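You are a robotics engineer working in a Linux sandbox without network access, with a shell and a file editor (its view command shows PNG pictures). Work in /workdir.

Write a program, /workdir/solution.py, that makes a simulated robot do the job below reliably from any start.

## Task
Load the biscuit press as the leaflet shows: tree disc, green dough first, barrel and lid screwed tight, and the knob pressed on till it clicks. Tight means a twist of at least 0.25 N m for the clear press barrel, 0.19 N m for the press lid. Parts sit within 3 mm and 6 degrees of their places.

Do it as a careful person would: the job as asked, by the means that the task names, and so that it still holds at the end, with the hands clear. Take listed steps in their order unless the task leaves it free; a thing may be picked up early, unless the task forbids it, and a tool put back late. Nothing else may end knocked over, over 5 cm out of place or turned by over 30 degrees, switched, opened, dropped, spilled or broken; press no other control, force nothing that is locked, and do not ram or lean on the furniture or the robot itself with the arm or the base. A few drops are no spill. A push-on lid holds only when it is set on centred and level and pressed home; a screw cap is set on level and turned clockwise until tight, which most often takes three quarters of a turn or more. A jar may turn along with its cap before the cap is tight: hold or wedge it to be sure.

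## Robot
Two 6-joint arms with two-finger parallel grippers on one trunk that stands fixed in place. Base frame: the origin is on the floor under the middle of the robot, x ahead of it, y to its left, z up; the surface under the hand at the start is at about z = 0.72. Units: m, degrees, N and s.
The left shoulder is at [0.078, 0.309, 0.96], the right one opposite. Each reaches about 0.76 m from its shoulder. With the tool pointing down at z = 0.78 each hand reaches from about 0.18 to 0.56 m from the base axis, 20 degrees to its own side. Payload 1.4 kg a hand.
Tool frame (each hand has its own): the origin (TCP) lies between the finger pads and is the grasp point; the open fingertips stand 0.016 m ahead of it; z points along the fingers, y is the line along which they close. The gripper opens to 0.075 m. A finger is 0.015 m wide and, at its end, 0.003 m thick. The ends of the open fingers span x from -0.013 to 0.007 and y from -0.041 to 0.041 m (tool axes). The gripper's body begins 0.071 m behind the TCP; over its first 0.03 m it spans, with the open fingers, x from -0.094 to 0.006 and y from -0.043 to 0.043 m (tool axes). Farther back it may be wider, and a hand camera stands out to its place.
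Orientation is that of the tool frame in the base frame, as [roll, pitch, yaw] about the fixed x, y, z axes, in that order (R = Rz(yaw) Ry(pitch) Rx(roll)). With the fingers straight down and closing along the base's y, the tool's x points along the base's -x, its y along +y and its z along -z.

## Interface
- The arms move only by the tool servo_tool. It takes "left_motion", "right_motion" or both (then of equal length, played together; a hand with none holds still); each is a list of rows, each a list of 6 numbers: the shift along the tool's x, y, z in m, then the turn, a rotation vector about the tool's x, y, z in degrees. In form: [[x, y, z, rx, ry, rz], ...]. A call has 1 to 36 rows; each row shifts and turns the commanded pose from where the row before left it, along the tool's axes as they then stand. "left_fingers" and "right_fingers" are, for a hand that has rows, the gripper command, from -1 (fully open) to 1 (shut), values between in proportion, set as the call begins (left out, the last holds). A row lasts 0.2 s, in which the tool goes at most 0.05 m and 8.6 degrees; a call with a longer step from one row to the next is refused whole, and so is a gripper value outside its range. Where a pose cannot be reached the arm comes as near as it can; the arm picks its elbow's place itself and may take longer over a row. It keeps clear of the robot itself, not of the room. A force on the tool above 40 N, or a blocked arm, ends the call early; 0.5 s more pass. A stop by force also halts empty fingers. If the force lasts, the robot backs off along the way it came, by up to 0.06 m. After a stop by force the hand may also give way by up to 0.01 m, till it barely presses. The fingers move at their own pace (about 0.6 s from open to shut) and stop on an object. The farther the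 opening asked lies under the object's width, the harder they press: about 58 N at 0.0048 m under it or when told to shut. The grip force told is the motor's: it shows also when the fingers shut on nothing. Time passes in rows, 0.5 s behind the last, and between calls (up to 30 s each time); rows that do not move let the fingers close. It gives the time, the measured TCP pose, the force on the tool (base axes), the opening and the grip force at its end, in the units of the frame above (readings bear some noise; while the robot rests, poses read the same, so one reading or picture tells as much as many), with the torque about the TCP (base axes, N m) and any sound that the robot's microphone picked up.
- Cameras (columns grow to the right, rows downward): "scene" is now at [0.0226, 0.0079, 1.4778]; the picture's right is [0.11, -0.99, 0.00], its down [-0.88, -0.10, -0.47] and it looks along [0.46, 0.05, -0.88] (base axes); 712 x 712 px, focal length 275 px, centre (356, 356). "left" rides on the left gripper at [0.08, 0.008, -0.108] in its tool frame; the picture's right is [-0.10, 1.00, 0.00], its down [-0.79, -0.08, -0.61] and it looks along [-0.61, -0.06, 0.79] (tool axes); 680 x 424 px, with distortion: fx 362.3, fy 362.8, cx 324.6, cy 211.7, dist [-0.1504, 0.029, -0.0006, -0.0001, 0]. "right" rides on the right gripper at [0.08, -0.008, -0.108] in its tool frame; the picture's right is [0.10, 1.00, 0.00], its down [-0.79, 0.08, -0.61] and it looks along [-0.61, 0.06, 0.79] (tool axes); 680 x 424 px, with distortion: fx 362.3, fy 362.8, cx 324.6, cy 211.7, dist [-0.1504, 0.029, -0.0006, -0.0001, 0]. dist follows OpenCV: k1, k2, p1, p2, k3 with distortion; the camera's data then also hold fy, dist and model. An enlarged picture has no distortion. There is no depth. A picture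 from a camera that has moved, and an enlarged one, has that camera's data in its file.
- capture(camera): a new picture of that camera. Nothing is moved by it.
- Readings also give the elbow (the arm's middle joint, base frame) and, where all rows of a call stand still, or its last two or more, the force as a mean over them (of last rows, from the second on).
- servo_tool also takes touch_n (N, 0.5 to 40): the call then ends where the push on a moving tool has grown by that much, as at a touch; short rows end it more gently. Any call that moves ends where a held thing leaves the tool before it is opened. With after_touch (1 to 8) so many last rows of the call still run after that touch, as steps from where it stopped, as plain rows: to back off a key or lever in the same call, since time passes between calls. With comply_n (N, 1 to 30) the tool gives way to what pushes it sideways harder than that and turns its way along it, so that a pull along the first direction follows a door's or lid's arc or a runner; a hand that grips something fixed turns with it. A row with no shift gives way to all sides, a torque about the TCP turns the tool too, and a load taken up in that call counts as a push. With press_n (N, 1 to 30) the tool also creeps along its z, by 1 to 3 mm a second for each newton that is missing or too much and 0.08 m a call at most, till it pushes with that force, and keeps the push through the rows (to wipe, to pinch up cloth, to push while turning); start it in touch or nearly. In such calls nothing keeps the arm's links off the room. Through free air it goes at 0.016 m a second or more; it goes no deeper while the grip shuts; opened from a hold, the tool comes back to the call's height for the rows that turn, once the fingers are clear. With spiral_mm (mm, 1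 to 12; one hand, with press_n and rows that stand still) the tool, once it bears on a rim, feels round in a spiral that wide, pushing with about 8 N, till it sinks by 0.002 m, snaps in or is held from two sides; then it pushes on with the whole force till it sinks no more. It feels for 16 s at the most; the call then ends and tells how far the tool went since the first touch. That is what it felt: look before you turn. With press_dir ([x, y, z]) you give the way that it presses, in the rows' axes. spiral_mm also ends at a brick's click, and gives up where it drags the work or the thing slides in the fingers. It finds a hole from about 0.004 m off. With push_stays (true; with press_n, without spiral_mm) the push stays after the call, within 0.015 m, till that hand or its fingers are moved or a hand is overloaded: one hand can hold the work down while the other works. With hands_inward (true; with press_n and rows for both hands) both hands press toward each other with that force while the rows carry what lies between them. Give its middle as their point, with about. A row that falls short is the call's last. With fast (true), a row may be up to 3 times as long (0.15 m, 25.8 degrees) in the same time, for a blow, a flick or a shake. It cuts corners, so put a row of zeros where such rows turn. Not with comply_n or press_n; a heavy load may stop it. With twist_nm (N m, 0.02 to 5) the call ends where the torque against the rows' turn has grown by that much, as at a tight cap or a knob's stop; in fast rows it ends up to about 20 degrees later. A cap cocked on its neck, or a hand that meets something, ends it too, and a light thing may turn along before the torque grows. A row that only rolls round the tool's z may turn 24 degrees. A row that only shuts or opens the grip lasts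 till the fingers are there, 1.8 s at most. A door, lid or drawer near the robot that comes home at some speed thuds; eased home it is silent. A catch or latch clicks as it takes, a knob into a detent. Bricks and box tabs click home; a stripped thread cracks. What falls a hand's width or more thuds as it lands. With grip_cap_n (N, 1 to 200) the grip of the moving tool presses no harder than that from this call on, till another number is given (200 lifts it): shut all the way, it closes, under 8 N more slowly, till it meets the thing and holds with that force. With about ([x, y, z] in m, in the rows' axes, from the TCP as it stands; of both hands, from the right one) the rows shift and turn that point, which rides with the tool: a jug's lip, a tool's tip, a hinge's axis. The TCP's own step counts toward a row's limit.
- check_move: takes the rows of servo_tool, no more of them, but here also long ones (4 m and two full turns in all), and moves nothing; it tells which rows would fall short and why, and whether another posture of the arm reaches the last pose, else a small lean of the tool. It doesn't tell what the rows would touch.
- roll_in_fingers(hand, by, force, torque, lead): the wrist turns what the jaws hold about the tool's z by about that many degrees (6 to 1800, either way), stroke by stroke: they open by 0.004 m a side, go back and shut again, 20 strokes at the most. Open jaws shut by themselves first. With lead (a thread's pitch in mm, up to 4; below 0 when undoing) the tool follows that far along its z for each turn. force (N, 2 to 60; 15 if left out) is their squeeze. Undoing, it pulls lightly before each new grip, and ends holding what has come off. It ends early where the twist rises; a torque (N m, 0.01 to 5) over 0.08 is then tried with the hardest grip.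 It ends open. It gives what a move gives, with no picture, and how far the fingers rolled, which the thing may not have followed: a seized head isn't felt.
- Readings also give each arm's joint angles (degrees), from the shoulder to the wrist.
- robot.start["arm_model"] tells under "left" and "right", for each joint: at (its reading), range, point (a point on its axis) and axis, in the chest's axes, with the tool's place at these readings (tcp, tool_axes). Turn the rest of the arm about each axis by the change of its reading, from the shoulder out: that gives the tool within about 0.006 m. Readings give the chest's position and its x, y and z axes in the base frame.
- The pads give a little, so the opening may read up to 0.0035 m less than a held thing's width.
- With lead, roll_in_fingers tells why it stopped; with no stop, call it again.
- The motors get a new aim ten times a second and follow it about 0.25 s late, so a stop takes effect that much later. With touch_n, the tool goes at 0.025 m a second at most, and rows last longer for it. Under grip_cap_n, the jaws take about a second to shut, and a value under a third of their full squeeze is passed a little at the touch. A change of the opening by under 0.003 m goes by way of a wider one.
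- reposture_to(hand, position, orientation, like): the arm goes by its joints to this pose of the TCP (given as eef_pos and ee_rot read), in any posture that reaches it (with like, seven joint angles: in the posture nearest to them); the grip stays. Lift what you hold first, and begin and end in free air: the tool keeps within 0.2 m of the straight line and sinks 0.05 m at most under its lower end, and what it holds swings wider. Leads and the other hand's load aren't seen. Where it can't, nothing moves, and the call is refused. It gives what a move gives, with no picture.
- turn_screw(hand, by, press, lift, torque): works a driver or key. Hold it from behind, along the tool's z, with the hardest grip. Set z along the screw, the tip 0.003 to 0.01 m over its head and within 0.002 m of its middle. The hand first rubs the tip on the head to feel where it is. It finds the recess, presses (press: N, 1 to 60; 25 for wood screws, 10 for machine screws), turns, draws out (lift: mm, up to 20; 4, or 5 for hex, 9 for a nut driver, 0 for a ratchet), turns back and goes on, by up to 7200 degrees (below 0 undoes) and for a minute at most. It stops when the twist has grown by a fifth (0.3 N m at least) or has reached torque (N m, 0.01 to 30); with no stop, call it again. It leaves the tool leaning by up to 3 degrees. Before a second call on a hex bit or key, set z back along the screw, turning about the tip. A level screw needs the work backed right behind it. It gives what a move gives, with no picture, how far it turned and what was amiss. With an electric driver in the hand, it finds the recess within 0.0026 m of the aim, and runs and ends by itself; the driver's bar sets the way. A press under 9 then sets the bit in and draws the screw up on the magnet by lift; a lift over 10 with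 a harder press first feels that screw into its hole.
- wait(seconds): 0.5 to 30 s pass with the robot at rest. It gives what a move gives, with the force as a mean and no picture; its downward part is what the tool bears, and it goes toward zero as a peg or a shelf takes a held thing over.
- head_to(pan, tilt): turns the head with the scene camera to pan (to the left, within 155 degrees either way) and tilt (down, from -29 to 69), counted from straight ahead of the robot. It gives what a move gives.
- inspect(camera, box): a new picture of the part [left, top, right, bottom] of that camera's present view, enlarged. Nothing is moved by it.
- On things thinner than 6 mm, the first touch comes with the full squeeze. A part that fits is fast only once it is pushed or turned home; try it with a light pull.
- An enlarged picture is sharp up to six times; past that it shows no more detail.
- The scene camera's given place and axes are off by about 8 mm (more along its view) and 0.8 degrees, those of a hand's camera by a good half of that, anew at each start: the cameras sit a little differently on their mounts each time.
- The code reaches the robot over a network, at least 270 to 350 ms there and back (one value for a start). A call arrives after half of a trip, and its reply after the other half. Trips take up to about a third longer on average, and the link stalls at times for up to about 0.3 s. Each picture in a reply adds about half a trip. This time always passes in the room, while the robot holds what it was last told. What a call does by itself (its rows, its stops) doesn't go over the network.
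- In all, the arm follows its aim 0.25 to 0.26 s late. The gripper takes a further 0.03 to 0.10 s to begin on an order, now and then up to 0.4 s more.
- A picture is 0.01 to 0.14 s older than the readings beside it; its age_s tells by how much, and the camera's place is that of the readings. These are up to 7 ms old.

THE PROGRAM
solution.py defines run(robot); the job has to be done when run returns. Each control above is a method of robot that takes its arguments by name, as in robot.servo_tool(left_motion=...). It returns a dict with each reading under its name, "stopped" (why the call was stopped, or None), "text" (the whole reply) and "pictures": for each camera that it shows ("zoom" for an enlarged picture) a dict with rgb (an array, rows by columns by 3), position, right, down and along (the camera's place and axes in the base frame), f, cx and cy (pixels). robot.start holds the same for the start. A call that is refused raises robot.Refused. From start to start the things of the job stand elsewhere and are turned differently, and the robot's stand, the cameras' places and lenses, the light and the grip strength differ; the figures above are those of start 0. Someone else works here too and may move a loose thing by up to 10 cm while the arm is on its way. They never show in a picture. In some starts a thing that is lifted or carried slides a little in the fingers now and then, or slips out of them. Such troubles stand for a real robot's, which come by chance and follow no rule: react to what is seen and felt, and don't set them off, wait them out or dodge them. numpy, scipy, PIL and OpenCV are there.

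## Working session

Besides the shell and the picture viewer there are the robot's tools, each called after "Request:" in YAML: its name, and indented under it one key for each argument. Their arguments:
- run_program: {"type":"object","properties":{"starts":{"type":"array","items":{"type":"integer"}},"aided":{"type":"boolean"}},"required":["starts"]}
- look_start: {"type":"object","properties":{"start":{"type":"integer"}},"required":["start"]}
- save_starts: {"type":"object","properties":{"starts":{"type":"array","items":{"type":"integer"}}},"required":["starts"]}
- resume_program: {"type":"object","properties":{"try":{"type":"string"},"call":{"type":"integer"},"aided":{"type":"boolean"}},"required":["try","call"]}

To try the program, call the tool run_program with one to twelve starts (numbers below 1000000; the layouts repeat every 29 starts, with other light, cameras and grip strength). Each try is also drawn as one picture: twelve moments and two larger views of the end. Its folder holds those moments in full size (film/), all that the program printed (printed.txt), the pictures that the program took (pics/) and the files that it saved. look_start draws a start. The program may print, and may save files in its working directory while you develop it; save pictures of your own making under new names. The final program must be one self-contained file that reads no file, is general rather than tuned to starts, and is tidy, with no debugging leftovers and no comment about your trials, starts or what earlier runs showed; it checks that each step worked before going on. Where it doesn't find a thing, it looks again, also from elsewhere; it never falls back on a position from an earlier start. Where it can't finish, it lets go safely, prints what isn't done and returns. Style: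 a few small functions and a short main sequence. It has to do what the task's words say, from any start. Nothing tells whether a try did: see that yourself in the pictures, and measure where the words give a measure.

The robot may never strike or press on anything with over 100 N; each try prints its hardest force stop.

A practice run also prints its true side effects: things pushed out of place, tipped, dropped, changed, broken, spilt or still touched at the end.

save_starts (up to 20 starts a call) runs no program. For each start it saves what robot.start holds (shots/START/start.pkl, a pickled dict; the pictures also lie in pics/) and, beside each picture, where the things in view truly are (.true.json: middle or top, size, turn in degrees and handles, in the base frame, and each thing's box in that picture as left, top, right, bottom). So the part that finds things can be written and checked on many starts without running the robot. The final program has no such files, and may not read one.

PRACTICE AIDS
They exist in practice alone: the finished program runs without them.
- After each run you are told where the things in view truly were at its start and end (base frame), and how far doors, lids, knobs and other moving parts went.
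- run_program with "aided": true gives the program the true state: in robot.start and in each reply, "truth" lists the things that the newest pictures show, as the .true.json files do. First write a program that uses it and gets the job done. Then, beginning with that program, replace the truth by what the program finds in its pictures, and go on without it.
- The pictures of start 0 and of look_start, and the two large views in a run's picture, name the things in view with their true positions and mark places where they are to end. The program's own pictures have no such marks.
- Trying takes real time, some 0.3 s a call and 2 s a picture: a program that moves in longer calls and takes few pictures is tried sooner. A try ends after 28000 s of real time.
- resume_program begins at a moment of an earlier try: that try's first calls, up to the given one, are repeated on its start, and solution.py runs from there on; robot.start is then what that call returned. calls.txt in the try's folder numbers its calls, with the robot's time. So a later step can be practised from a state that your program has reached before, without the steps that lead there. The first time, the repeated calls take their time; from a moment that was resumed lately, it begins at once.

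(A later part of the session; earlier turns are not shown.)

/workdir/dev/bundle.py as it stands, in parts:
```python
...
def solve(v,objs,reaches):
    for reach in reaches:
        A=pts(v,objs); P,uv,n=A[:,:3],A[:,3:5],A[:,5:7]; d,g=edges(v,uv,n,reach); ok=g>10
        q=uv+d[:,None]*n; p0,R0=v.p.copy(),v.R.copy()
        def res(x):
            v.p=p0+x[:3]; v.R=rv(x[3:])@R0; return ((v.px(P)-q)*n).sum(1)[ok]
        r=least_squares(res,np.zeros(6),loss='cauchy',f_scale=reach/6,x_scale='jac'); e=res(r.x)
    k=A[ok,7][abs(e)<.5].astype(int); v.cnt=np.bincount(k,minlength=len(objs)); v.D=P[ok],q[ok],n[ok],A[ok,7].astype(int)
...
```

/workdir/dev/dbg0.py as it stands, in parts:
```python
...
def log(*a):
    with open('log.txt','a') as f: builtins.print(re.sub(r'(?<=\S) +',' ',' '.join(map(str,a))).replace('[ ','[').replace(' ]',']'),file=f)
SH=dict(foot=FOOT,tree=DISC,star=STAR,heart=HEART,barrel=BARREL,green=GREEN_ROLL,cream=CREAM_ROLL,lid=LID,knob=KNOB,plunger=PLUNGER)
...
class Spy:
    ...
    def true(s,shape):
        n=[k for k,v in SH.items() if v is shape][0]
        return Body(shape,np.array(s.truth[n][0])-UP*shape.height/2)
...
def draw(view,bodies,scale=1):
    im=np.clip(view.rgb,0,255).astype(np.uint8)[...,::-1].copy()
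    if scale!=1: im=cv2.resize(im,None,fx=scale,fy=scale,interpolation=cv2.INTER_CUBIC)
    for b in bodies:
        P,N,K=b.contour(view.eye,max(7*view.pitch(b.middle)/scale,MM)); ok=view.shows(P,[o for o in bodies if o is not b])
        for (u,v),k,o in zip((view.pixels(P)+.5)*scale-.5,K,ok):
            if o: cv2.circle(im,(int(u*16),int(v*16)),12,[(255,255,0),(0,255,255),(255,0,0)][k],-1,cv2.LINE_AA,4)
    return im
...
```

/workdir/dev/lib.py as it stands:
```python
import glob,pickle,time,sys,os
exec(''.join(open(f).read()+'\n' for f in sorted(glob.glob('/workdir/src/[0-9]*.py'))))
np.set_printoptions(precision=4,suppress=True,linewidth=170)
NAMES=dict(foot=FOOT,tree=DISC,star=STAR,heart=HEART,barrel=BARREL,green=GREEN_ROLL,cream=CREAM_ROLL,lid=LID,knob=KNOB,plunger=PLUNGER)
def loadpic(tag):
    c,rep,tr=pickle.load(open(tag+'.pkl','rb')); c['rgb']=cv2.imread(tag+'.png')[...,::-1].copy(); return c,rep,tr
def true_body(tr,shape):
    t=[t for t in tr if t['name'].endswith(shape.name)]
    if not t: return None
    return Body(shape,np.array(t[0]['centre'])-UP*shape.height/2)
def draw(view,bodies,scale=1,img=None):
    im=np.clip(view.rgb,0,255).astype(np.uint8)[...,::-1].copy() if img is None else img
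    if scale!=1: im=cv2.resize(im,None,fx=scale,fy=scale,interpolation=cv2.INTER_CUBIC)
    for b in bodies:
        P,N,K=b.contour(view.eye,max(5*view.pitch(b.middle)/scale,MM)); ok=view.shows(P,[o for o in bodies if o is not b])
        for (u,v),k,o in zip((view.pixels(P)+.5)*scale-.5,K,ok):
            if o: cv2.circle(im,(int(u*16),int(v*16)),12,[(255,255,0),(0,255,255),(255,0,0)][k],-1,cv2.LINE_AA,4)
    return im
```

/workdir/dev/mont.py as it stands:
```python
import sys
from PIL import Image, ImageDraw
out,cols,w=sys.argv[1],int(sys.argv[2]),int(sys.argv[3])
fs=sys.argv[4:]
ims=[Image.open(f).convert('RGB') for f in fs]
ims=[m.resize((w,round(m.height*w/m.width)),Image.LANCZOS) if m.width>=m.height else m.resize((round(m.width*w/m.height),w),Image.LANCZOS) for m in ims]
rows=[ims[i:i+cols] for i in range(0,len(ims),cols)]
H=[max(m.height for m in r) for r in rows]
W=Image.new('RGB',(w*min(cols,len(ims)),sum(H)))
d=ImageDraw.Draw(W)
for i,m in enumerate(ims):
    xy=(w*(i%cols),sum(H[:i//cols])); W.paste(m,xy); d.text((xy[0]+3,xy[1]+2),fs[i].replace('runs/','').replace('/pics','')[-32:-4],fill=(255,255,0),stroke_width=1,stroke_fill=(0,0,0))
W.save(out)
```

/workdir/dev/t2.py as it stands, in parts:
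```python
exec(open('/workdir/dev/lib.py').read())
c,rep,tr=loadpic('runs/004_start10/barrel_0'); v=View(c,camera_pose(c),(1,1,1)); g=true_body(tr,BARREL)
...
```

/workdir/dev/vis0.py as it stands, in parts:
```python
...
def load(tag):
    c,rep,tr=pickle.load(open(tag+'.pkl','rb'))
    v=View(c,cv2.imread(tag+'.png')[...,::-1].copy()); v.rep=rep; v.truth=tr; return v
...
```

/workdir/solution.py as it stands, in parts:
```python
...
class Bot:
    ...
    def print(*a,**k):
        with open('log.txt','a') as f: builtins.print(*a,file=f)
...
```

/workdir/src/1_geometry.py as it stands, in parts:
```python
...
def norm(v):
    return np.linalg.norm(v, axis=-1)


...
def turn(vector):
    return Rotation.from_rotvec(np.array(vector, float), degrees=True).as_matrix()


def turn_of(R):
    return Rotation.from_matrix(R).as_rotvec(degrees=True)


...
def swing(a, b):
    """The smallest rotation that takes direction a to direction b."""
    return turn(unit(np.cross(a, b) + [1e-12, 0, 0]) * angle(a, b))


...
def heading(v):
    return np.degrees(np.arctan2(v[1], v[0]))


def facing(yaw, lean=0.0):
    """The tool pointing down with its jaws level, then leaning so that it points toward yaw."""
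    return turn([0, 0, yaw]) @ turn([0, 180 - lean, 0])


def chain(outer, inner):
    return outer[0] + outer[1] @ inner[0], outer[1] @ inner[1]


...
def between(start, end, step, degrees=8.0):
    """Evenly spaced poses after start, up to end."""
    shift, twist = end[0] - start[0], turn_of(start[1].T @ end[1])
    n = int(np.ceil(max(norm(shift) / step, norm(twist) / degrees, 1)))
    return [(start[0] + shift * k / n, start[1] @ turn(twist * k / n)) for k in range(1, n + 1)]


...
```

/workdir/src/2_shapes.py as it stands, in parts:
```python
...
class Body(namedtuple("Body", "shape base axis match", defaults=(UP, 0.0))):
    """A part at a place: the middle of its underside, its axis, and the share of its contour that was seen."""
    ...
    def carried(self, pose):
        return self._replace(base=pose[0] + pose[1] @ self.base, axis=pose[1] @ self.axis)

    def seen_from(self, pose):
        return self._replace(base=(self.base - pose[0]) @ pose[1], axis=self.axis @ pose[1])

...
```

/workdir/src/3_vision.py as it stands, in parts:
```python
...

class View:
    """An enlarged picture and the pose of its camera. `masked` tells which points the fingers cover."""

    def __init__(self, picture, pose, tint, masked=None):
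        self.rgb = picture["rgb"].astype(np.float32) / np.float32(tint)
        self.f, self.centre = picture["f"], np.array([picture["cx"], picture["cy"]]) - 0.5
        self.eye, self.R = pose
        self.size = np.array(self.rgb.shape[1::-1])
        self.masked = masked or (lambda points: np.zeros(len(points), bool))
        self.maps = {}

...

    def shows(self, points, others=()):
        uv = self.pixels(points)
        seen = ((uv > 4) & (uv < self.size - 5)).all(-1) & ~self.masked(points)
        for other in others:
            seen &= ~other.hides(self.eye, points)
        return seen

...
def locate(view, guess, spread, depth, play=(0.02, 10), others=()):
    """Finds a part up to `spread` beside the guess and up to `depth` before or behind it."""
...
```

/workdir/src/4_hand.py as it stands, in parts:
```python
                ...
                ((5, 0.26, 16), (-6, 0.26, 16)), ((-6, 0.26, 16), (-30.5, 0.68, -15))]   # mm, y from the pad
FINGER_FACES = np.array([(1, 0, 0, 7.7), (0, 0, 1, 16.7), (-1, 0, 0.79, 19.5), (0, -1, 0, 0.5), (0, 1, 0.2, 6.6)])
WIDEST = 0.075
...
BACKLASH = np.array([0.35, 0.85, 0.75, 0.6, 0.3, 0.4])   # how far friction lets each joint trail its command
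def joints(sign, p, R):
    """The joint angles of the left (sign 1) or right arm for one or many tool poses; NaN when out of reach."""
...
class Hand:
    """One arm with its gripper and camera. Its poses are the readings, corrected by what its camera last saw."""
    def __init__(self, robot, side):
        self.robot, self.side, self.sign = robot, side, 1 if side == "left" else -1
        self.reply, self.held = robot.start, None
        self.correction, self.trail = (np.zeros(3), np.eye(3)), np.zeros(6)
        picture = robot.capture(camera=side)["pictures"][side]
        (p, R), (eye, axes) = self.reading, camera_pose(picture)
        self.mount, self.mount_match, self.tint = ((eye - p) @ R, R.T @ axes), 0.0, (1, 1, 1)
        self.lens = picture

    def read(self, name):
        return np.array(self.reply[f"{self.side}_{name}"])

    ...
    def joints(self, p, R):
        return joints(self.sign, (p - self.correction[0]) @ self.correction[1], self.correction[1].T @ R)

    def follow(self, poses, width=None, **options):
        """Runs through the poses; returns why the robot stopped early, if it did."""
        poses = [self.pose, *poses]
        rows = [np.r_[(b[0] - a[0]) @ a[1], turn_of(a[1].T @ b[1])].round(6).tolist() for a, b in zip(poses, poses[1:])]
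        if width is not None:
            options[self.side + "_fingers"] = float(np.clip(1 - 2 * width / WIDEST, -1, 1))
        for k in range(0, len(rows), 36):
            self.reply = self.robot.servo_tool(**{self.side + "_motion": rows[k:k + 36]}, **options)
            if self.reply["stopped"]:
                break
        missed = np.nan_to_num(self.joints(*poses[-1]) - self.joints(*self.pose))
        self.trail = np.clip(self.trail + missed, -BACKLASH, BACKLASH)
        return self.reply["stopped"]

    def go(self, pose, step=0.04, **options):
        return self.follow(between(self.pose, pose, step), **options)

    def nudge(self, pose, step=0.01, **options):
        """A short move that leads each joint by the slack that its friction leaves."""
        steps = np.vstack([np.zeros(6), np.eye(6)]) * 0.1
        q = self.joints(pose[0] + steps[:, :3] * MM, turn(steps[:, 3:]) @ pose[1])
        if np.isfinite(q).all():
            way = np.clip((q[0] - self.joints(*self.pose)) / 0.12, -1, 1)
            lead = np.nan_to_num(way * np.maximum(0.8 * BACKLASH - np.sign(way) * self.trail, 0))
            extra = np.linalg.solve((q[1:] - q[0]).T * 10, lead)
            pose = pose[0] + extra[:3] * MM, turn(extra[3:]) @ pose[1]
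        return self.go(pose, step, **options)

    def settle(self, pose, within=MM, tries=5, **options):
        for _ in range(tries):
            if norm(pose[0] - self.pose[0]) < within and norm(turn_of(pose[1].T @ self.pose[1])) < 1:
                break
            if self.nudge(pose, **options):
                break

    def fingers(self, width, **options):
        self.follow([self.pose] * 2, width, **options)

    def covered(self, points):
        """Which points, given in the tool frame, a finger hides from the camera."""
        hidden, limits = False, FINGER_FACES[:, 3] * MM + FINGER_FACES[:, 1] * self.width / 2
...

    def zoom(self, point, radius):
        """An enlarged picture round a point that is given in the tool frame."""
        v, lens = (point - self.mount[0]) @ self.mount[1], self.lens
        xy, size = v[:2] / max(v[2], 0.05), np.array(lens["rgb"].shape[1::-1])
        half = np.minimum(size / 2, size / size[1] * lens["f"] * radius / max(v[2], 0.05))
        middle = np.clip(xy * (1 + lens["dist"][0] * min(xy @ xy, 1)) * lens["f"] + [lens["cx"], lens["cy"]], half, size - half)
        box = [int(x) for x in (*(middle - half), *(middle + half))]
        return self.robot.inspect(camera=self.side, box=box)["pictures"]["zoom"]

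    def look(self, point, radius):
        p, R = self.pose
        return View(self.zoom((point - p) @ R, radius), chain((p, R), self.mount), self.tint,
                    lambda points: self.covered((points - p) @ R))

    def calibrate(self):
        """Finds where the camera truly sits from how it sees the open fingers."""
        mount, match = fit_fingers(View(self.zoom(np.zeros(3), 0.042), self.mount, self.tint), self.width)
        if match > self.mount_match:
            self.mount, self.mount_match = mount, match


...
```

Request:
run_program:
  starts: [8,11]
  aided: true

```text
start 8: the program ran to its end; ended at 119 s after 68 calls; force stops 0; side effects: none; picture: runs/012_start8/film.png
truly, at the start (base frame, m): biscuit press foot middle [0.498, -0.196, 0.733], turned -82.0 degrees; tree disc middle [0.453, 0.2, 0.741], turned -97.0 degrees; green dough roll middle [0.338, 0.013, 0.737], turned -128.0 degrees; cream dough roll middle [0.331, -0.059, 0.737], turned -109.0 degrees; press plunger middle [0.367, -0.166, 0.767], turned -155.0 degrees; clear press barrel middle [0.519, -0.042, 0.769], turned 34.0 degrees; press lid middle [0.651, -0.319, 0.728], turned 132.0 degrees; plunger knob middle [0.4, -0.257, 0.733], turned -6.0 degrees; star disc middle [0.443, 0.121, 0.741], turned -97.0 degrees; disc holder middle [0.453, 0.2, 0.73], turned -7.0 degrees; heart disc middle [0.464, 0.279, 0.741], turned -97.0 degrees; dough board middle [0.56, 0.16, 0.724], turned 0.0 degrees
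truly, at the end (base frame, m): biscuit press foot middle [0.498, -0.196, 0.733], turned -82.0 degrees; tree disc middle [0.453, 0.2, 0.741], turned -97.0 degrees; green dough roll middle [0.338, 0.013, 0.737], turned -128.0 degrees; cream dough roll middle [0.331, -0.059, 0.737], turned -109.0 degrees; press plunger middle [0.367, -0.166, 0.767], turned -155.0 degrees; clear press barrel middle [0.519, -0.042, 0.769], turned 34.0 degrees; press lid middle [0.651, -0.319, 0.728], turned 132.0 degrees; plunger knob middle [0.4, -0.257, 0.733], turned -6.0 degrees; star disc middle [0.443, 0.121, 0.741], turned -97.0 degrees; disc holder middle [0.453, 0.2, 0.73], turned -7.0 degrees; dough board middle [0.56, 0.16, 0.724], turned 0.0 degrees; heart disc middle [0.464, 0.279, 0.741], turned -97.0 degrees; leaflet middle [0.799, 0.02, 0.853], turned -106.0 degrees

start 11: the program ran to its end; ended at 118 s after 68 calls; force stops 0; side effects: none; picture: runs/012_start11/film.png
truly, at the start (base frame, m): biscuit press foot middle [0.348, -0.154, 0.733], turned 93.0 degrees; tree disc middle [0.365, 0.176, 0.741], turned -66.0 degrees; green dough roll middle [0.623, 0.073, 0.737], turned -51.0 degrees; cream dough roll middle [0.576, 0.271, 0.745], turned 20.0 degrees; press plunger middle [0.631, -0.175, 0.767], turned 131.0 degrees; clear press barrel middle [0.444, -0.155, 0.769], turned -86.0 degrees; press lid middle [0.524, -0.136, 0.728], turned 69.0 degrees; plunger knob middle [0.42, 0.013, 0.733], turned 119.0 degrees; star disc middle [0.398, 0.104, 0.741], turned -66.0 degrees; disc holder middle [0.365, 0.176, 0.73], turned 24.0 degrees; heart disc middle [0.332, 0.249, 0.741], turned -66.0 degrees; dough board middle [0.569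, 0.243, 0.724], turned 8.0 degrees
truly, at the end (base frame, m): biscuit press foot middle [0.348, -0.154, 0.733], turned 93.0 degrees; tree disc middle [0.365, 0.176, 0.741], turned -66.0 degrees; green dough roll middle [0.623, 0.073, 0.737], turned -51.0 degrees; cream dough roll middle [0.576, 0.271, 0.745], turned 20.0 degrees; press plunger middle [0.631, -0.175, 0.767], turned 131.0 degrees; clear press barrel middle [0.444, -0.155, 0.769], turned -86.0 degrees; press lid middle [0.524, -0.136, 0.728], turned 69.0 degrees; plunger knob middle [0.42, 0.013, 0.733], turned 119.0 degrees; star disc middle [0.398, 0.104, 0.741], turned -66.0 degrees; disc holder middle [0.365, 0.176, 0.73], turned 24.0 degrees; heart disc middle [0.332, 0.249, 0.741], turned -66.0 degrees; dough board middle [0.569, 0.243, 0.724], turned 8.0 degrees
```

```bash
cd /workdir && cat runs/012_*/log.txt
```

```text
#2 t3.3 l p[0.2227 0.5489 0.979 ] e[ 2.7 -1.1 -1. ] r[0.3 0.  0.2] F[-1.0, -2.5, -0.3] T[0.12, -0.03, 0.04] w0.075 g0.0 
#3 t5.1 r p[ 0.3806 -0.0698  0.8842] e[0.6 0.2 4.2] r[ 0.3  0.1 -0.7] F[-3.4, -3.1, -0.8] T[0.06, -0.02, -0.03] w0.075 g0.1 
A [1.  4.5 9.1] [1.37 1.54 1.86] [ 0.24 -0.88 -0.83  0.41 -0.47  0.05] [0.2  0.51 0.66 0.36 0.09 0.22]
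B [-0.8  3.8  6.8] [0.79 0.54 1.32] [ 0.29 -0.92 -0.18  0.14 -0.49  0.18] [0.07 0.18 0.33 0.23 0.12 0.13]
C [-2.4  4.5  6.5] [0.79 0.87 0.8 ] [ 0.47 -0.77 -0.32  0.45 -0.52  0.39] [0.07 0.15 0.31 0.22 0.13 0.15]
D [-2.1  5.4  7.9] [1.08 1.07 1.1 ] [ 0.57 -0.99 -0.32  0.34 -0.5   0.27] [0.13 0.16 0.2  0.19 0.1  0.16]
E [-2.9  3.9  4.2] [1.62 1.11 2.16] [ 0.5  -0.54 -0.1   0.32 -0.41  0.33] [0.16 0.35 0.36 0.19 0.1  0.18]
F [-0.8  4.6  3.4] [1.02 1.29 2.8 ] [ 0.44  0.13 -1.02  0.67 -0.38  0.13] [0.14 0.35 0.41 0.23 0.04 0.2 ]
[-11.3435  13.5176  34.9976] [ 2.7973 -0.4164 -0.465 ]
#2 t3.3 l p[0.219  0.552  0.9754] e[-1.   2.  -4.6] r[0.7 0.1 0.1] F[-2.0, -2.9, -1.4] T[0.02, 0.0, 0.05] w0.075 g0.0 
#3 t5.7 r p[ 0.3842 -0.0693  0.8824] e[4.2 0.7 2.4] r[ 0.7 -0.2  0. ] F[-3.1, -3.0, 0.4] T[0.04, -0.02, 0.04] w0.075 g0.0 
A [0.6 5.3 9.8] [1.55 1.36 1.06] [ 0.37 -0.91 -0.94  0.53 -0.39  0.38] [0.22 0.26 0.59 0.42 0.11 0.23]
B [-1.3  4.3  7.4] [1.22 0.91 1.47] [ 0.34 -0.93 -0.29  0.28 -0.57  0.36] [0.19 0.34 0.43 0.23 0.14 0.14]
C [-2.1  4.7  6.6] [0.35 0.39 0.64] [ 0.48 -0.83 -0.26  0.3  -0.5   0.42] [0.03 0.19 0.3  0.24 0.08 0.17]
D [-1.7  5.2  7.3] [0.85 0.86 1.56] [ 0.52 -0.86 -0.37  0.31 -0.44  0.4 ] [0.15 0.25 0.38 0.28 0.09 0.15]
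E [-2.   3.9  5.2] [1.35 1.53 1.7 ] [ 0.46 -0.59 -0.3   0.38 -0.33  0.33] [0.19 0.4  0.33 0.29 0.09 0.21]
F [-0.9  2.8  3.7] [1.02 1.36 3.19] [ 0.27 -0.39 -0.27  0.24 -0.29  0.14] [0.14 0.51 0.37 0.27 0.02 0.24]
[-11.3435  13.5176  34.9976] [ 2.7973 -0.4164 -0.465 ]
```

```bash
cd /workdir && python3 - <<'EOF'
s=open('src/4_hand.py').read()
a=s.index("    def follow(self"); b=s.index("    def zoom(self")
s=s[:a]+'''    def follow(self, poses, width=None, **options):
        """Leads the aim through the poses; returns why the robot stopped early, if it did."""
        poses = [self.aim, *poses]
        rows = [np.r_[(b[0] - a[0]) @ a[1], turn_of(a[1].T @ b[1])].round(6).tolist() for a, b in zip(poses, poses[1:])]
        if width is not None:
            options[self.side + "_fingers"] = float(np.clip(1 - 2 * width / WIDEST, -1, 1))
        for k in range(0, len(rows), 36):
            self.reply = self.robot.servo_tool(**{self.side + "_motion": rows[k:k + 36]}, **options)
            if self.reply["stopped"]:
                break
        self.aim = self.pose if self.reply["stopped"] or {"press_n", "comply_n"} & set(options) else poses[-1]
        return self.reply["stopped"]

    def go(self, pose, step=0.04, **options):
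        return self.follow(between(self.aim, pose, step), **options)

    def nudge(self, pose, step=0.01, **options):
        """A short move that leads each joint by as much as its friction makes it trail."""
        steps = np.vstack([np.zeros(6), np.eye(6)]) * 0.1
        q = self.joints(pose[0] + steps[:, :3] * MM, turn(steps[:, 3:]) @ pose[1])
        missing, gap = q[0] - self.joints(*self.pose), self.joints(*self.aim) - self.joints(*self.pose)
        if np.isfinite(q + gap).all():
            way = np.clip(missing / (0.6 * BACKLASH), -1, 1)
            lead = gap + way * np.maximum(0.7 * BACKLASH - np.sign(way) * gap, 0)
            extra = np.linalg.solve((q[1:] - q[0]).T * 10, np.clip(lead, -1.7 * BACKLASH, 1.7 * BACKLASH))
            pose = pose[0] + extra[:3] * MM, turn(extra[3:]) @ pose[1]
        return self.go(pose, step, **options)

    def settle(self, pose, within=MM, tries=5, **options):
        for _ in range(tries):
            if norm((pose[0] - self.pose[0]) / within) < 1 and norm(turn_of(pose[1].T @ self.pose[1])) < 1.5:
                break
            if self.nudge(pose, **options):
                break

    def fingers(self, width, **options):
        self.follow([self.aim] * 2, width, **options)

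    def correct(self, change):
        self.correction, self.aim = chain(change, self.correction), chain(change, self.aim)

'''+s[b:]
s=s.replace("self.correction, self.trail = (np.zeros(3), np.eye(3)), np.zeros(6)","self.correction, self.aim = (np.zeros(3), np.eye(3)), self.reading")
s=s.replace(''', self.tint,
                    lambda points: self.covered((points - p) @ R))''',", self.tint, (p, R, self.width))")
i=s.index("FINGER_FACES ="); j=s.index("\n",i); faces=s[i:j+1]; s=s[:i]+s[j+1:]
open('src/4_hand.py','w').write(s)
s=open('src/3_vision.py').read()
s=s.replace("class View:",faces+"\n\nclass View:").replace("`masked` tells which points the fingers cover.","`jaws` gives the tool's pose and opening, if it is in view.")
s=s.replace("masked=None","jaws=None").replace("        self.masked = masked or (lambda points: np.zeros(len(points), bool))\n        self.maps = {}","        self.jaws, self.maps = jaws, {}")
s=s.replace('''    def shows(self''','''    def behind_fingers(self, points):
        (p, R, width), hidden = self.jaws, False
        limits = FINGER_FACES[:, 3] * MM + FINGER_FACES[:, 1] * width / 2
        for faces in (FINGER_FACES[:, :3] @ R.T, FINGER_FACES[:, :3] * [1, -1, 1] @ R.T):
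            rate = (points - self.eye) @ faces.T
            t = (limits - faces @ (self.eye - p)) / (rate + 1e-12)
            hidden |= np.where(rate < 0, t, 0).max(1) < np.minimum(np.where(rate >= 0, t, 1).min(1), 1)
        return hidden

    def shows(self''').replace(".all(-1) & ~self.masked(points)\n",".all(-1)\n        if self.jaws:\n            seen &= ~self.behind_fingers(points)\n")
open('src/3_vision.py','w').write(s)
s=open('dev/dbg0.py').read()
s+='''def pk(b): return ([k for k,v in SH.items() if v is b.shape][0],b.base,b.axis,b.match)
def dump(n,view,**kw):
    pickle.dump(dict(png=cv2.imencode('.png',np.clip(view.rgb,0,255).astype(np.uint8))[1],f=view.f,centre=view.centre,pose=(view.eye,view.R),jaws=view.jaws,**kw),open(f'v{n:03}.pkl','wb'))
'''
open('dev/dbg0.py','w').write(s)
s=open('dev/lib.py').read()
s+='''def unpk(t): return Body(NAMES[t[0]],*t[1:])
def loadview(f):
    d=pickle.load(open(f,'rb')); v=View(dict(rgb=cv2.imdecode(d['png'],1),f=d['f'],cx=d['centre'][0]+.5,cy=d['centre'][1]+.5),d['pose'],(1,1,1),d['jaws']); return v,d
def mm(v): return np.round(np.array(v)*1e3,1)
def sb(b): return f"{b.shape.name.replace('press ','')} {mm(b.base)} a{turn_of(swing(UP,b.axis))[:2].round(1)} m{b.match:.2f}"
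'''
open('dev/lib.py','w').write(s)
EOF
cat > dev/x0.py <<'EOF'
def see(h,guess,spread=.02,depth=.012,others=(),rad=None,view=None,play=(.02,10)):
    v=view or h.look(guess.middle,rad or guess.shape.height/3+guess.shape.radius*.8+spread)
    b=locate(v,guess,spread,depth,play,others=others); log('   see',sb(b),'d',mm(b.base-guess.base))
    dump(h.robot.n,v,guess=pk(guess),found=pk(b),others=[pk(o) for o in others],args=(spread,depth))
    cv2.imwrite(f'v{h.robot.n:03}.png',draw(v,[b,*others])); return b
def level(h,b,t):
    C=swing(b.axis,UP); h.correct((t.middle-C@b.middle,C)); return t
def pick(h,shape,height,R,tip=.0,open_=.075,**kw):
    t=h.robot.true(shape)
    up=h.pose[0]+UP*max(0,.93-h.pose[0][2]); h.go((up,h.pose[1]))
    h.go((np.r_[t.base[:2],.93],R),width=open_)
    h.go((t.at(shape.height+.03),R))
    if shape is BARREL: t2=h.robot.true(FOOT); level(h,see(h,t2),t2); b=see(h,t,.003,0,play=(.02,.3))
    else: b=level(h,see(h,t),t)
    g=b.at(height)-R[:,2]*tip
    h.settle((g,R),.0015); h.fingers(0,**kw); held=b.seen_from(h.pose); held.base[1]-=held.at(height)[1]
    h.go((g+UP*.04,R),.015)
    h.held=see(h,held.carried(h.pose),.003,0).seen_from(h.pose); log('held',mm(h.held.base),h.held.axis)
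def pose_for(h,base,axis,R):
    R=swing(R@h.held.axis,axis)@R
    return base-R@h.held.base,R
def carry(h,p,R,z=.95):
    h.go((np.r_[h.pose[0][:2],z],h.pose[1])); h.go((np.r_[p[:2],z],R)); h.go((p,R),.02)
def yawto(h,p): return heading(p-[.06,.3*h.sign,0])
def park(h): h.go((h.pose[0]+UP*max(0,.95-h.pose[0][2]),h.pose[1])); h.go((np.array([.3,.5*h.sign,.98]),facing(40*h.sign)))
def begin(robot):
    r=Spy(robot); L,Rt=Hand(r,'left'),Hand(r,'right')
    for h in (L,Rt): park(h); m=h.mount; h.calibrate(); log(h.side,mm(h.mount[0]-m[0]),h.mount_match)
    r.capture(camera='scene'); return r,L,Rt
def save(name,*hs): pickle.dump([(h.mount,h.correction,h.aim,h.held and pk(h.held)) for h in hs],open(name+'.state','wb')); log('SAVED',name,hs[0].robot.n)
def again(robot,state):
    r=Spy(robot); L,Rt=Hand(r,'left'),Hand(r,'right')
    for h,s in zip((L,Rt),pickle.loads(state)): h.mount,h.correction,h.aim,t=s; h.held=t and Body(SH[t[0]],*t[1:])
    r.capture(camera='scene'); return r,L,Rt
def H(h): return h.held.carried(h.pose)
EOF
cat > dev/x1.py <<'EOF'
def run(robot):
    r,L,Rt=begin(robot)
    foot=r.true(FOOT)
    h=L; pick(h,DISC,.00125,facing(24,25),tip=.012)
    R=facing(yawto(h,foot.base),25)
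    carry(h,*pose_for(h,foot.at(.06),UP,R),.90)
    foot=level(h,see(h,foot,others=[H(h)]),foot)
    for z in (.035,.034):
        h.settle(pose_for(h,foot.at(z),foot.axis,R),np.array([.8,.8,2])*MM,8); foot=see(h,foot,.004,.004,others=[H(h)],rad=.05); log('  off',mm(H(h).base-foot.base))
    h.fingers(.07); h.go((h.pose[0]+UP*.04,h.pose[1])); see(h,foot,.004,.004); park(h)
    h=Rt; R=facing(yawto(h,foot.base)+10,0); pick(h,BARREL,.082,R)
    carry(h,*pose_for(h,foot.at(.05),UP,R),.92)
    foot=level(h,see(h,r.true(FOOT)),r.true(FOOT))
    for z in (.032,.030):
        h.settle(pose_for(h,foot.at(z),foot.axis,R),np.array([.8,.8,2])*MM,8); foot=see(h,foot,.004,.004,others=[H(h)],rad=.05); log('  off',mm(H(h).base-foot.base))
    save('a',L,Rt)
    h.nudge(pose_for(h,foot.at(.016),foot.axis,R)); log('  off',mm(H(h).base-foot.base))
    see(h,foot,.004,.004,others=[H(h)],rad=.05); save('b',L,Rt)
EOF
cat > mkx.sh <<'EOF'
cat src/[1-4]*.py dev/dbg0.py dev/x0.py dev/$1.py > solution.py
[ -n "$2" ] && python3 -c "print('STATE=',open('$2','rb').read())" >> solution.py
python3 -m py_compile solution.py
EOF
sh mkx.sh x1
```

```text
(no output)
```

Request:
run_program:
  starts: [11]
  aided: true

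```text
start 11: the program ran to its end; ended at 84 s after 70 calls; force stops 0; side effects: press barrel is still touched; picture: runs/013_start11/film.png
truly, at the start (base frame, m): biscuit press foot middle [0.348, -0.154, 0.733], turned 93.0 degrees; tree disc middle [0.365, 0.176, 0.741], turned -66.0 degrees; green dough roll middle [0.623, 0.073, 0.737], turned -51.0 degrees; cream dough roll middle [0.576, 0.271, 0.745], turned 20.0 degrees; press plunger middle [0.631, -0.175, 0.767], turned 131.0 degrees; clear press barrel middle [0.444, -0.155, 0.769], turned -86.0 degrees; press lid middle [0.524, -0.136, 0.728], turned 69.0 degrees; plunger knob middle [0.42, 0.013, 0.733], turned 119.0 degrees; star disc middle [0.398, 0.104, 0.741], turned -66.0 degrees; disc holder middle [0.365, 0.176, 0.73], turned 24.0 degrees; heart disc middle [0.332, 0.249, 0.741], turned -66.0 degrees; dough board middle [0.569, 0.243, 0.724], turned 8.0 degrees
truly, at the end (base frame, m): biscuit press foot middle [0.351, -0.152, 0.734], turned 93.0 degrees; tree disc middle [0.352, -0.152, 0.737], turned -149.0 degrees; green dough roll middle [0.623, 0.073, 0.737], turned -51.0 degrees; cream dough roll middle [0.576, 0.271, 0.745], turned 20.0 degrees; press plunger middle [0.631, -0.175, 0.767], turned 131.0 degrees; clear press barrel middle [0.349, -0.153, 0.792], turned -86.0 degrees; press lid middle [0.524, -0.136, 0.728], turned 69.0 degrees; plunger knob middle [0.42, 0.013, 0.733], turned 119.0 degrees; star disc middle [0.398, 0.104, 0.741], turned -66.0 degrees; heart disc middle [0.332, 0.249, 0.741], turned -66.0 degrees; disc holder middle [0.365, 0.176, 0.73], turned 24.0 degrees; dough board middle [0.569, 0.243, 0.724], turned 8.0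 degrees
```

```bash
cd /workdir && sed -E 's/gap\[[^]]*\]//; s/T\[[^]]*\]//' runs/013_start11/log.txt | sed -n '10,200p'; python3 dev/mont.py tmp/m.png 4 480 $(ls runs/013_start11/v*.png | tail -8)
```

```text
   see tree disc [365.9 173.4 740.6] a[0.2 -1.1] m1.00 d [0.9 -2.6 0.9]
#14 t17.3 l [359.8 171.4 750.8] [0.3 0.9 0.7 -1.2 0.8 0.3] F[0 -1 0]  w75.0 g0 
#15 t18.3 l [360. 171.2 751.2] [0.1 -0.5 0.5 -0.8 0.4 0.3] F[2 -1 -2]  w75.0 g0 
#16 t19.3 l [360.8 172.4 752.1] [-0.1 -0.6 0. 0.2 -0.1 0.4] F[2 -2 -2]  w75.0 g0 
#17 t20.9 l [360.3 172.5 752.5] [-0.1 -0.4 0. -0. -0.1 0.2] F[1 0 0]  w45.1 g60 {'left_fingers': 1.0} |tree [364, 178, 744] y-66.0 t6
#18 t22.4 l [357.5 174.3 788.2] [0.3 -0.6 -0.3 0.1 -0. -0.] F[0 1 -2]  w45.1 g60 |tree [361, 179, 779] y-66.0 t7
#19 inspect |tree [360, 180, 779] y-66.0 t7
   see tree disc [361.4 178.9 778.4] a[5.8 3.2] m1.00 d [-0.8 -0.3 3.]
held [-0.1 0.1 10.] [-0.4207 -0.1043 -0.9012]
#20 t24.3 l [352.8 175.1 893.7] [0.1 -0.8 -0.6 0.4 0.2 -0.] F[0 2 -2]  w45.1 g60 |tree [356, 181, 884] y-65.0 t8
#21 t27.3 l [346.7 -154.4 905.8] [0.1 0.2 0.9 -0.3 -0.4 -0.6] F[0 1 0]  w45.1 g60 |tree [352, -151, 893] y-146.0 t1
#22 t29.3 l [348.3 -154.2 798.4] [-0. 1.1 0.1 -0.4 -0.4 -0.3] F[0 0 0]  w45.1 g60 |tree [352, -151, 786] y-147.0 t2
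#23 inspect |tree [352, -150, 785] y-147.0 t2
   see foot [345.5 -159.9 726.2] a[-1.6 0.2] m0.96 d [-2.5 -5.9 6.2]
#24 t31.5 l [343.9 -157.6 771.1] [0. 1.3 0.5 -0.6 -0.6 0.4] F[-1 0 2]  w45.1 g60 |tree [349, -153, 759] y-147.0 t0
#25 t32.5 l [345.1 -157. 770.7] [-0. 1.5 0.5 -0.7 -0.5 0.2] F[-1 1 2]  w45.1 g59 |tree [349, -153, 758] y-147.0 t0
#26 t33.5 l [343.5 -157.9 770.6] [-0. 1.6 0.4 -0.7 -0.5 -0.] F[-3 5 4]  w45.1 g60 
#27 t34.5 l [345.4 -157.2 770.9] [-0.1 1.7 0.3 -0.7 -0.5 -0.1] F[0 0 2]  w45.1 g60 
#28 t35.6 l [345. -157.5 770.8] [0.1 1.6 0.3 -0.7 -0.5 -0.1] F[-1 2 4]  w45.1 g60 
#29 t36.6 l [343.4 -158.4 770.9] [-0.1 1.7 0.2 -0.7 -0.6 -0.1] F[-1 2 4]  w45.1 g60 
#30 t37.6 l [345.2 -157.5 771.] [-0.2 1.6 0.3 -0.8 -0.6 -0.] F[-1 0 5]  w45.1 g60 
#31 t38.6 l [344.8 -157.7 770.8] [-0.1 1.6 0.3 -0.8 -0.6 0.] F[0 2 5]  w45.1 g60 
   see foot [346.7 -154.1 719.6] a[0.1 0.1] m0.93 d [-1.3 -0.1 -0.4]
  off [1.8 -0.4 36.7]
#33 t40.1 l [343.3 -158.6 770.8] [0. 1.7 0.6 -0.9 -0.5 0.2] F[1 1 5]  w45.1 g60 
#34 t41.1 l [344.2 -158.2 770.6] [-0. 1.7 0.7 -1.1 -0.5 0.3] F[-2 2 4]  w45.1 g60 
#35 t42.1 l [343.4 -158.7 770.6] [-0.1 1.7 0.9 -1.2 -0.5 0.3] F[-1 1 4]  w45.1 g60 |tree [350, -153, 758] y-147.0 t0
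#36 t43.0 l [344.8 -157.8 770.6] [-0. 1.8 0.8 -1. -0.5 0.3] F[0 0 5]  w45.1 g60 
#37 t44.1 l [343. -158.7 770.7] [0. 1.8 0.8 -1. -0.5 0.2] F[-1 2 5]  w45.1 g60 
#38 t45.1 l [344.8 -157.8 770.4] [-0. 1.7 1. -1.1 -0.5 -0.] F[-3 4 5]  w45.1 g60 
#39 t46.1 l [343.9 -158.2 770.7] [0.2 1.8 0.8 -0.9 -0.4 0.1] F[-1 1 5]  w45.1 g60 |tree [350, -154, 758] y-147.0 t0
#40 t47.1 l [343.1 -158.8 770.6] [0.1 1.7 0.9 -1. -0.3 0.1] F[1 2 5]  w45.1 g59 
   see foot [344.9 -155.1 719.4] a[0. 0.1] m0.96 d [-1.8 -1. -0.2]
  off [1.9 -0.5 36.7]
#42 t49.4 l [343.8 -160.5 774.] [0.1 2. 0.9 -0.8 -0.2 -0.1] F[1 0 0]  w70.2 g0 {'left_fingers': -0.8666666666666669} |foot [349, -153, 733] y93.0 t0 |tree [349, -154, 735] y-149.0 t0
#43 t50.6 l [339.8 -155.7 800.4] [-0. -1.4 -0.3 -0. 0.1 0.1] F[0 0 -1]  w70.2 g0 
   see foot [348. -155. 721.5] a[0. -0.1] m0.89 d [3.1 0.1 2.1]
#45 t52.7 l [338.6 -151.1 962.1] [0.2 1.8 -2. 1.5 0.1 0.1] F[-1 2 -1]  w70.2 g0 
#46 t57.0 l [294.1 492.6 969.5] [-0.4 1.1 -1.3 0.4 0.4 -0.1] F[-2 -3 -2]  w70.2 g0 
#47 t58.0 r [303.2 -497. 981.3] [-0.1 -0.1 0.4 -0. -0. -0.] F[1 -1 1]  w75.0 g0 
#48 t60.7 r [444.1 -154.5 931.9] [0.1 1.1 -1.3 1.2 0.2 -0.3] F[0 -1 -1]  w75.0 g0 {'right_fingers': -1.0} 
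#49 t62.1 r [445.3 -153.1 855.3] [-0.1 0.9 0.3 -0.3 0.2 -0.3] F[1 0 0]  w75.0 g0 
   see foot [354.7 -141.8 713.1] a[1.2 -3.] m0.67 d [5.7 11.2 -6.9]
   see barrel [445.5 -155.9 719.] a[0. -0.2] m0.62 d [1.5 -0.9 -1.]
#52 t65.3 r [445. -147.1 799.2] [0.3 0.9 0.5 -0.8 0.4 0.3] F[0 0 2]  w75.0 g0 
#53 t66.3 r [446.4 -146.5 797.8] [0.3 0.8 0.3 -0.6 0.4 0.2] F[1 0 1]  w75.0 g0 
#54 t67.9 r [446.1 -146.3 797.9] [0.3 0.8 0.4 -0.8 0.3 0.2] F[-1 -1 1]  w45.8 g60 {'right_fingers': 1.0} |barrel [445, -156, 769] y-86.0 t0
#55 t69.6 r [440.4 -148.6 828.3] [-0.1 -1.2 -0.6 0.4 -0. -0.] F[-1 0 -3]  w45.8 g60 |barrel [440, -158, 798] y-86.0 t1
   see barrel [436.4 -160. 750.3] a[-0.5 1.1] m0.63 d [-3.2 -2.2 0.6]
held [3.1 -0. 80.5] [0.0026 0.0012 -1.]
#57 t71.5 r [437. -151.4 908.2] [0.2 -1.5 0.3 0.2 0.1 0.1] F[-2 -2 -2]  w45.8 g60 |barrel [436, -160, 873] y-86.0 t2
#58 t72.9 r [345.5 -149.1 910.2] [0.7 -1.3 1. -0.8 0.4 0.9] F[3 1 0]  w45.8 g60 |barrel [345, -160, 875] y-86.0 t1
#59 t74.5 r [349.3 -143.8 847.8] [0.2 0.4 0.8 -0.7 0.3 0.3] F[1 0 0]  w45.8 g60 |barrel [350, -155, 809] y-86.0 t1
   see foot [347. -151.8 726.6] a[0.5 -0.1] m0.73 d [-2. 1.2 6.6]
#61 t76.3 r [348. -142.4 830.2] [0.2 0.7 0.1 -0. 0.3 0.5] F[-1 -1 -1]  w45.8 g60 |foot [350, -153, 734] y94.0 t1 |tree [350, -152, 736] y-149.0 t1 |barrel [349, -153, 791] y-86.0 t1
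#62 t77.3 r [347.5 -143.1 830.3] [0.1 0.5 -0.7 0.4 0.3 0.4] F[-3 -2 -2]  w45.8 g60 |foot [349, -153, 733] y93.0 t1
#63 t78.3 r [350.5 -141.4 831.5] [0.1 -0.3 -0.4 0.3 0.3 0.4] F[0 0 -1]  w45.8 g60 |foot [352, -151, 734] y93.0 t1 |tree [353, -151, 737] y-149.0 t1 |barrel [351, -152, 792] y-86.0 t1
#64 t79.3 r [349.2 -142.1 831.5] [0.1 -0.7 0.3 0.3 0.1 0.2] F[-1 0 0]  w45.8 g60 |foot [352, -152, 734] y93.0 t1 |tree [352, -151, 737] y-149.0 t1
   see foot [350. -152.8 721.9] a[0.4 -0.9] m0.72 d [1. 0.2 1.9]
  off [-0.9 -0.5 29.5]
#66 t80.9 r [348.8 -142.2 832.] [0. -0.8 0.7 -0.5 -0. -0.1] F[3 3 -1]  w45.8 g60 |foot [351, -152, 734] y93.0 t2 |tree [352, -151, 737] y-149.0 t2 |barrel [350, -153, 792] y-86.0 t2
#67 t82.0 r [348.6 -143.3 832.1] [0.1 -0.6 0.5 -0.2 0.1 -0.1] F[4 2 -1]  w45.8 g60 |barrel [349, -153, 792] y-86.0 t2
   see foot [351.6 -152.4 722.5] a[1.3 -2.1] m0.73 d [1.6 0.4 0.6]
  off [-1.5 -0.9 29.5]
SAVED a 68
#69 t83.9 r [347.6 -142.8 830.6] [-0.1 1.5 2.3 -3.9 -0.2 -0.5] F[2 0 11]  w45.8 g60 |tree [352, -152, 737] y-149.0 t2 |barrel [349, -153, 792] y-86.0 t3
  off [-2. -0.2 28.]
   see foot [351.2 -151.6 721.1] a[1.4 -2.4] m0.72 d [-0.4 0.8 -1.5]
SAVED b 70
```

View /workdir/tmp/m.png

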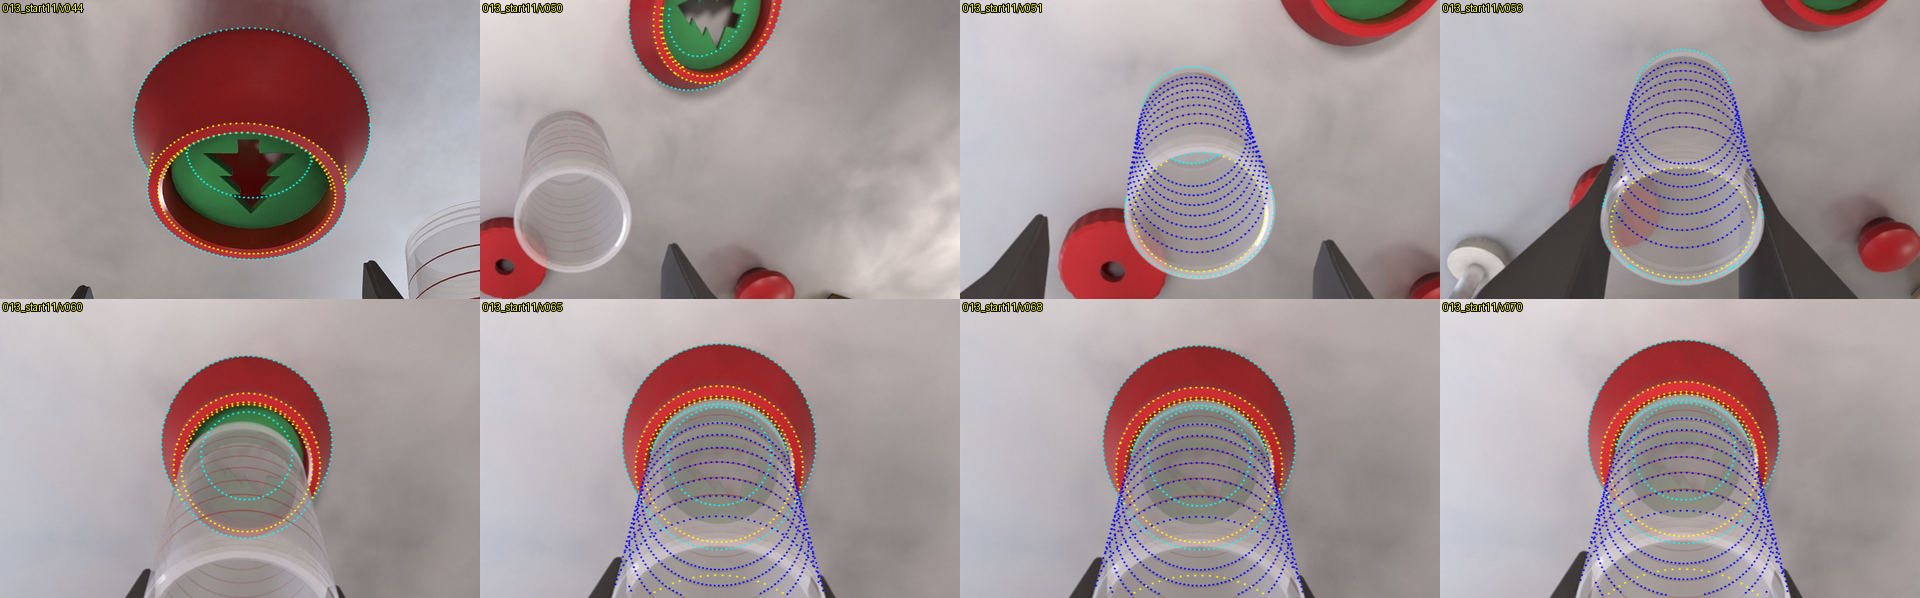

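```bash
cd /workdir && cat > dev/x2.py <<'EOF'
def twist(h,deg,step=8,**kw):
    p,R=h.aim; n=int(np.ceil(abs(deg)/step)); return h.follow([(p,turn([0,0,-deg*k/n])@R) for k in range(1,n+1)],**kw)
def run(robot):
    r,L,h=again(robot,STATE)
    h.follow([h.aim]*4,press_n=12)
    for stroke in range(4):
        while joints(-1,*h.reading)[5]*SG<85:
            if twist(h,24,press_n=12,twist_nm=.45): break
        log(h.reply['text'][-300:])
        if h.reply['stopped']: break
        p=h.pose[0]; h.fingers(.075); R=facing(yawto(h,p)); 
        h.go((p,R)); h.go((p,facing(yawto(h,p)+95))); b=r.true(BARREL)
        b=see(h,b,.008,.004); h.settle((b.at(.085),swing(UP,b.axis)@facing(yawto(h,p)+95)),.0015); h.fingers(0)
    save('c',L,h)
SG=1
EOF
sh mkx.sh x2 runs/013_start11/b.state; python3 -c "
exec(open('dev/lib.py').read())
p=np.array([.35,-.15,.83]); print(joints(-1,p,facing(30)),joints(-1,p,facing(0)))"
```

```text
[ 27.6645  29.1762 103.045   47.7789  90.      -2.3355] [ 24.1849  28.354  104.3392  47.3068  90.      24.1849]
```

Request:
resume_program:
  try: "013_start11"
  call: 70
  aided: true

```text
start 11: the program ran to its end; ended at 194 s after 73 calls; force stops 0; side effects: press barrel is still touched; picture: runs/014_start11/film.png
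truly, at the start (base frame, m): biscuit press foot middle [0.348, -0.154, 0.733], turned 93.0 degrees; tree disc middle [0.365, 0.176, 0.741], turned -66.0 degrees; green dough roll middle [0.623, 0.073, 0.737], turned -51.0 degrees; cream dough roll middle [0.576, 0.271, 0.745], turned 20.0 degrees; press plunger middle [0.631, -0.175, 0.767], turned 131.0 degrees; clear press barrel middle [0.444, -0.155, 0.769], turned -86.0 degrees; press lid middle [0.524, -0.136, 0.728], turned 69.0 degrees; plunger knob middle [0.42, 0.013, 0.733], turned 119.0 degrees; star disc middle [0.398, 0.104, 0.741], turned -66.0 degrees; disc holder middle [0.365, 0.176, 0.73], turned 24.0 degrees; heart disc middle [0.332, 0.249, 0.741], turned -66.0 degrees; dough board middle [0.569, 0.243, 0.724], turned 8.0 degrees
truly, at the end (base frame, m): biscuit press foot middle [0.352, -0.119, 0.734], turned -50.0 degrees; tree disc middle [0.352, -0.12, 0.736], turned 68.0 degrees; green dough roll middle [0.623, 0.073, 0.737], turned -51.0 degrees; cream dough roll middle [0.576, 0.271, 0.745], turned 20.0 degrees; press plunger middle [0.631, -0.175, 0.767], turned 131.0 degrees; clear press barrel middle [0.353, -0.119, 0.786], turned -54.0 degrees; plunger knob middle [0.42, 0.013, 0.733], turned 119.0 degrees; star disc middle [0.398, 0.104, 0.741], turned -66.0 degrees; disc holder middle [0.365, 0.176, 0.73], turned 24.0 degrees; heart disc middle [0.332, 0.249, 0.741], turned -66.0 degrees; dough board middle [0.569, 0.243, 0.724], turned 8.0 degrees
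```

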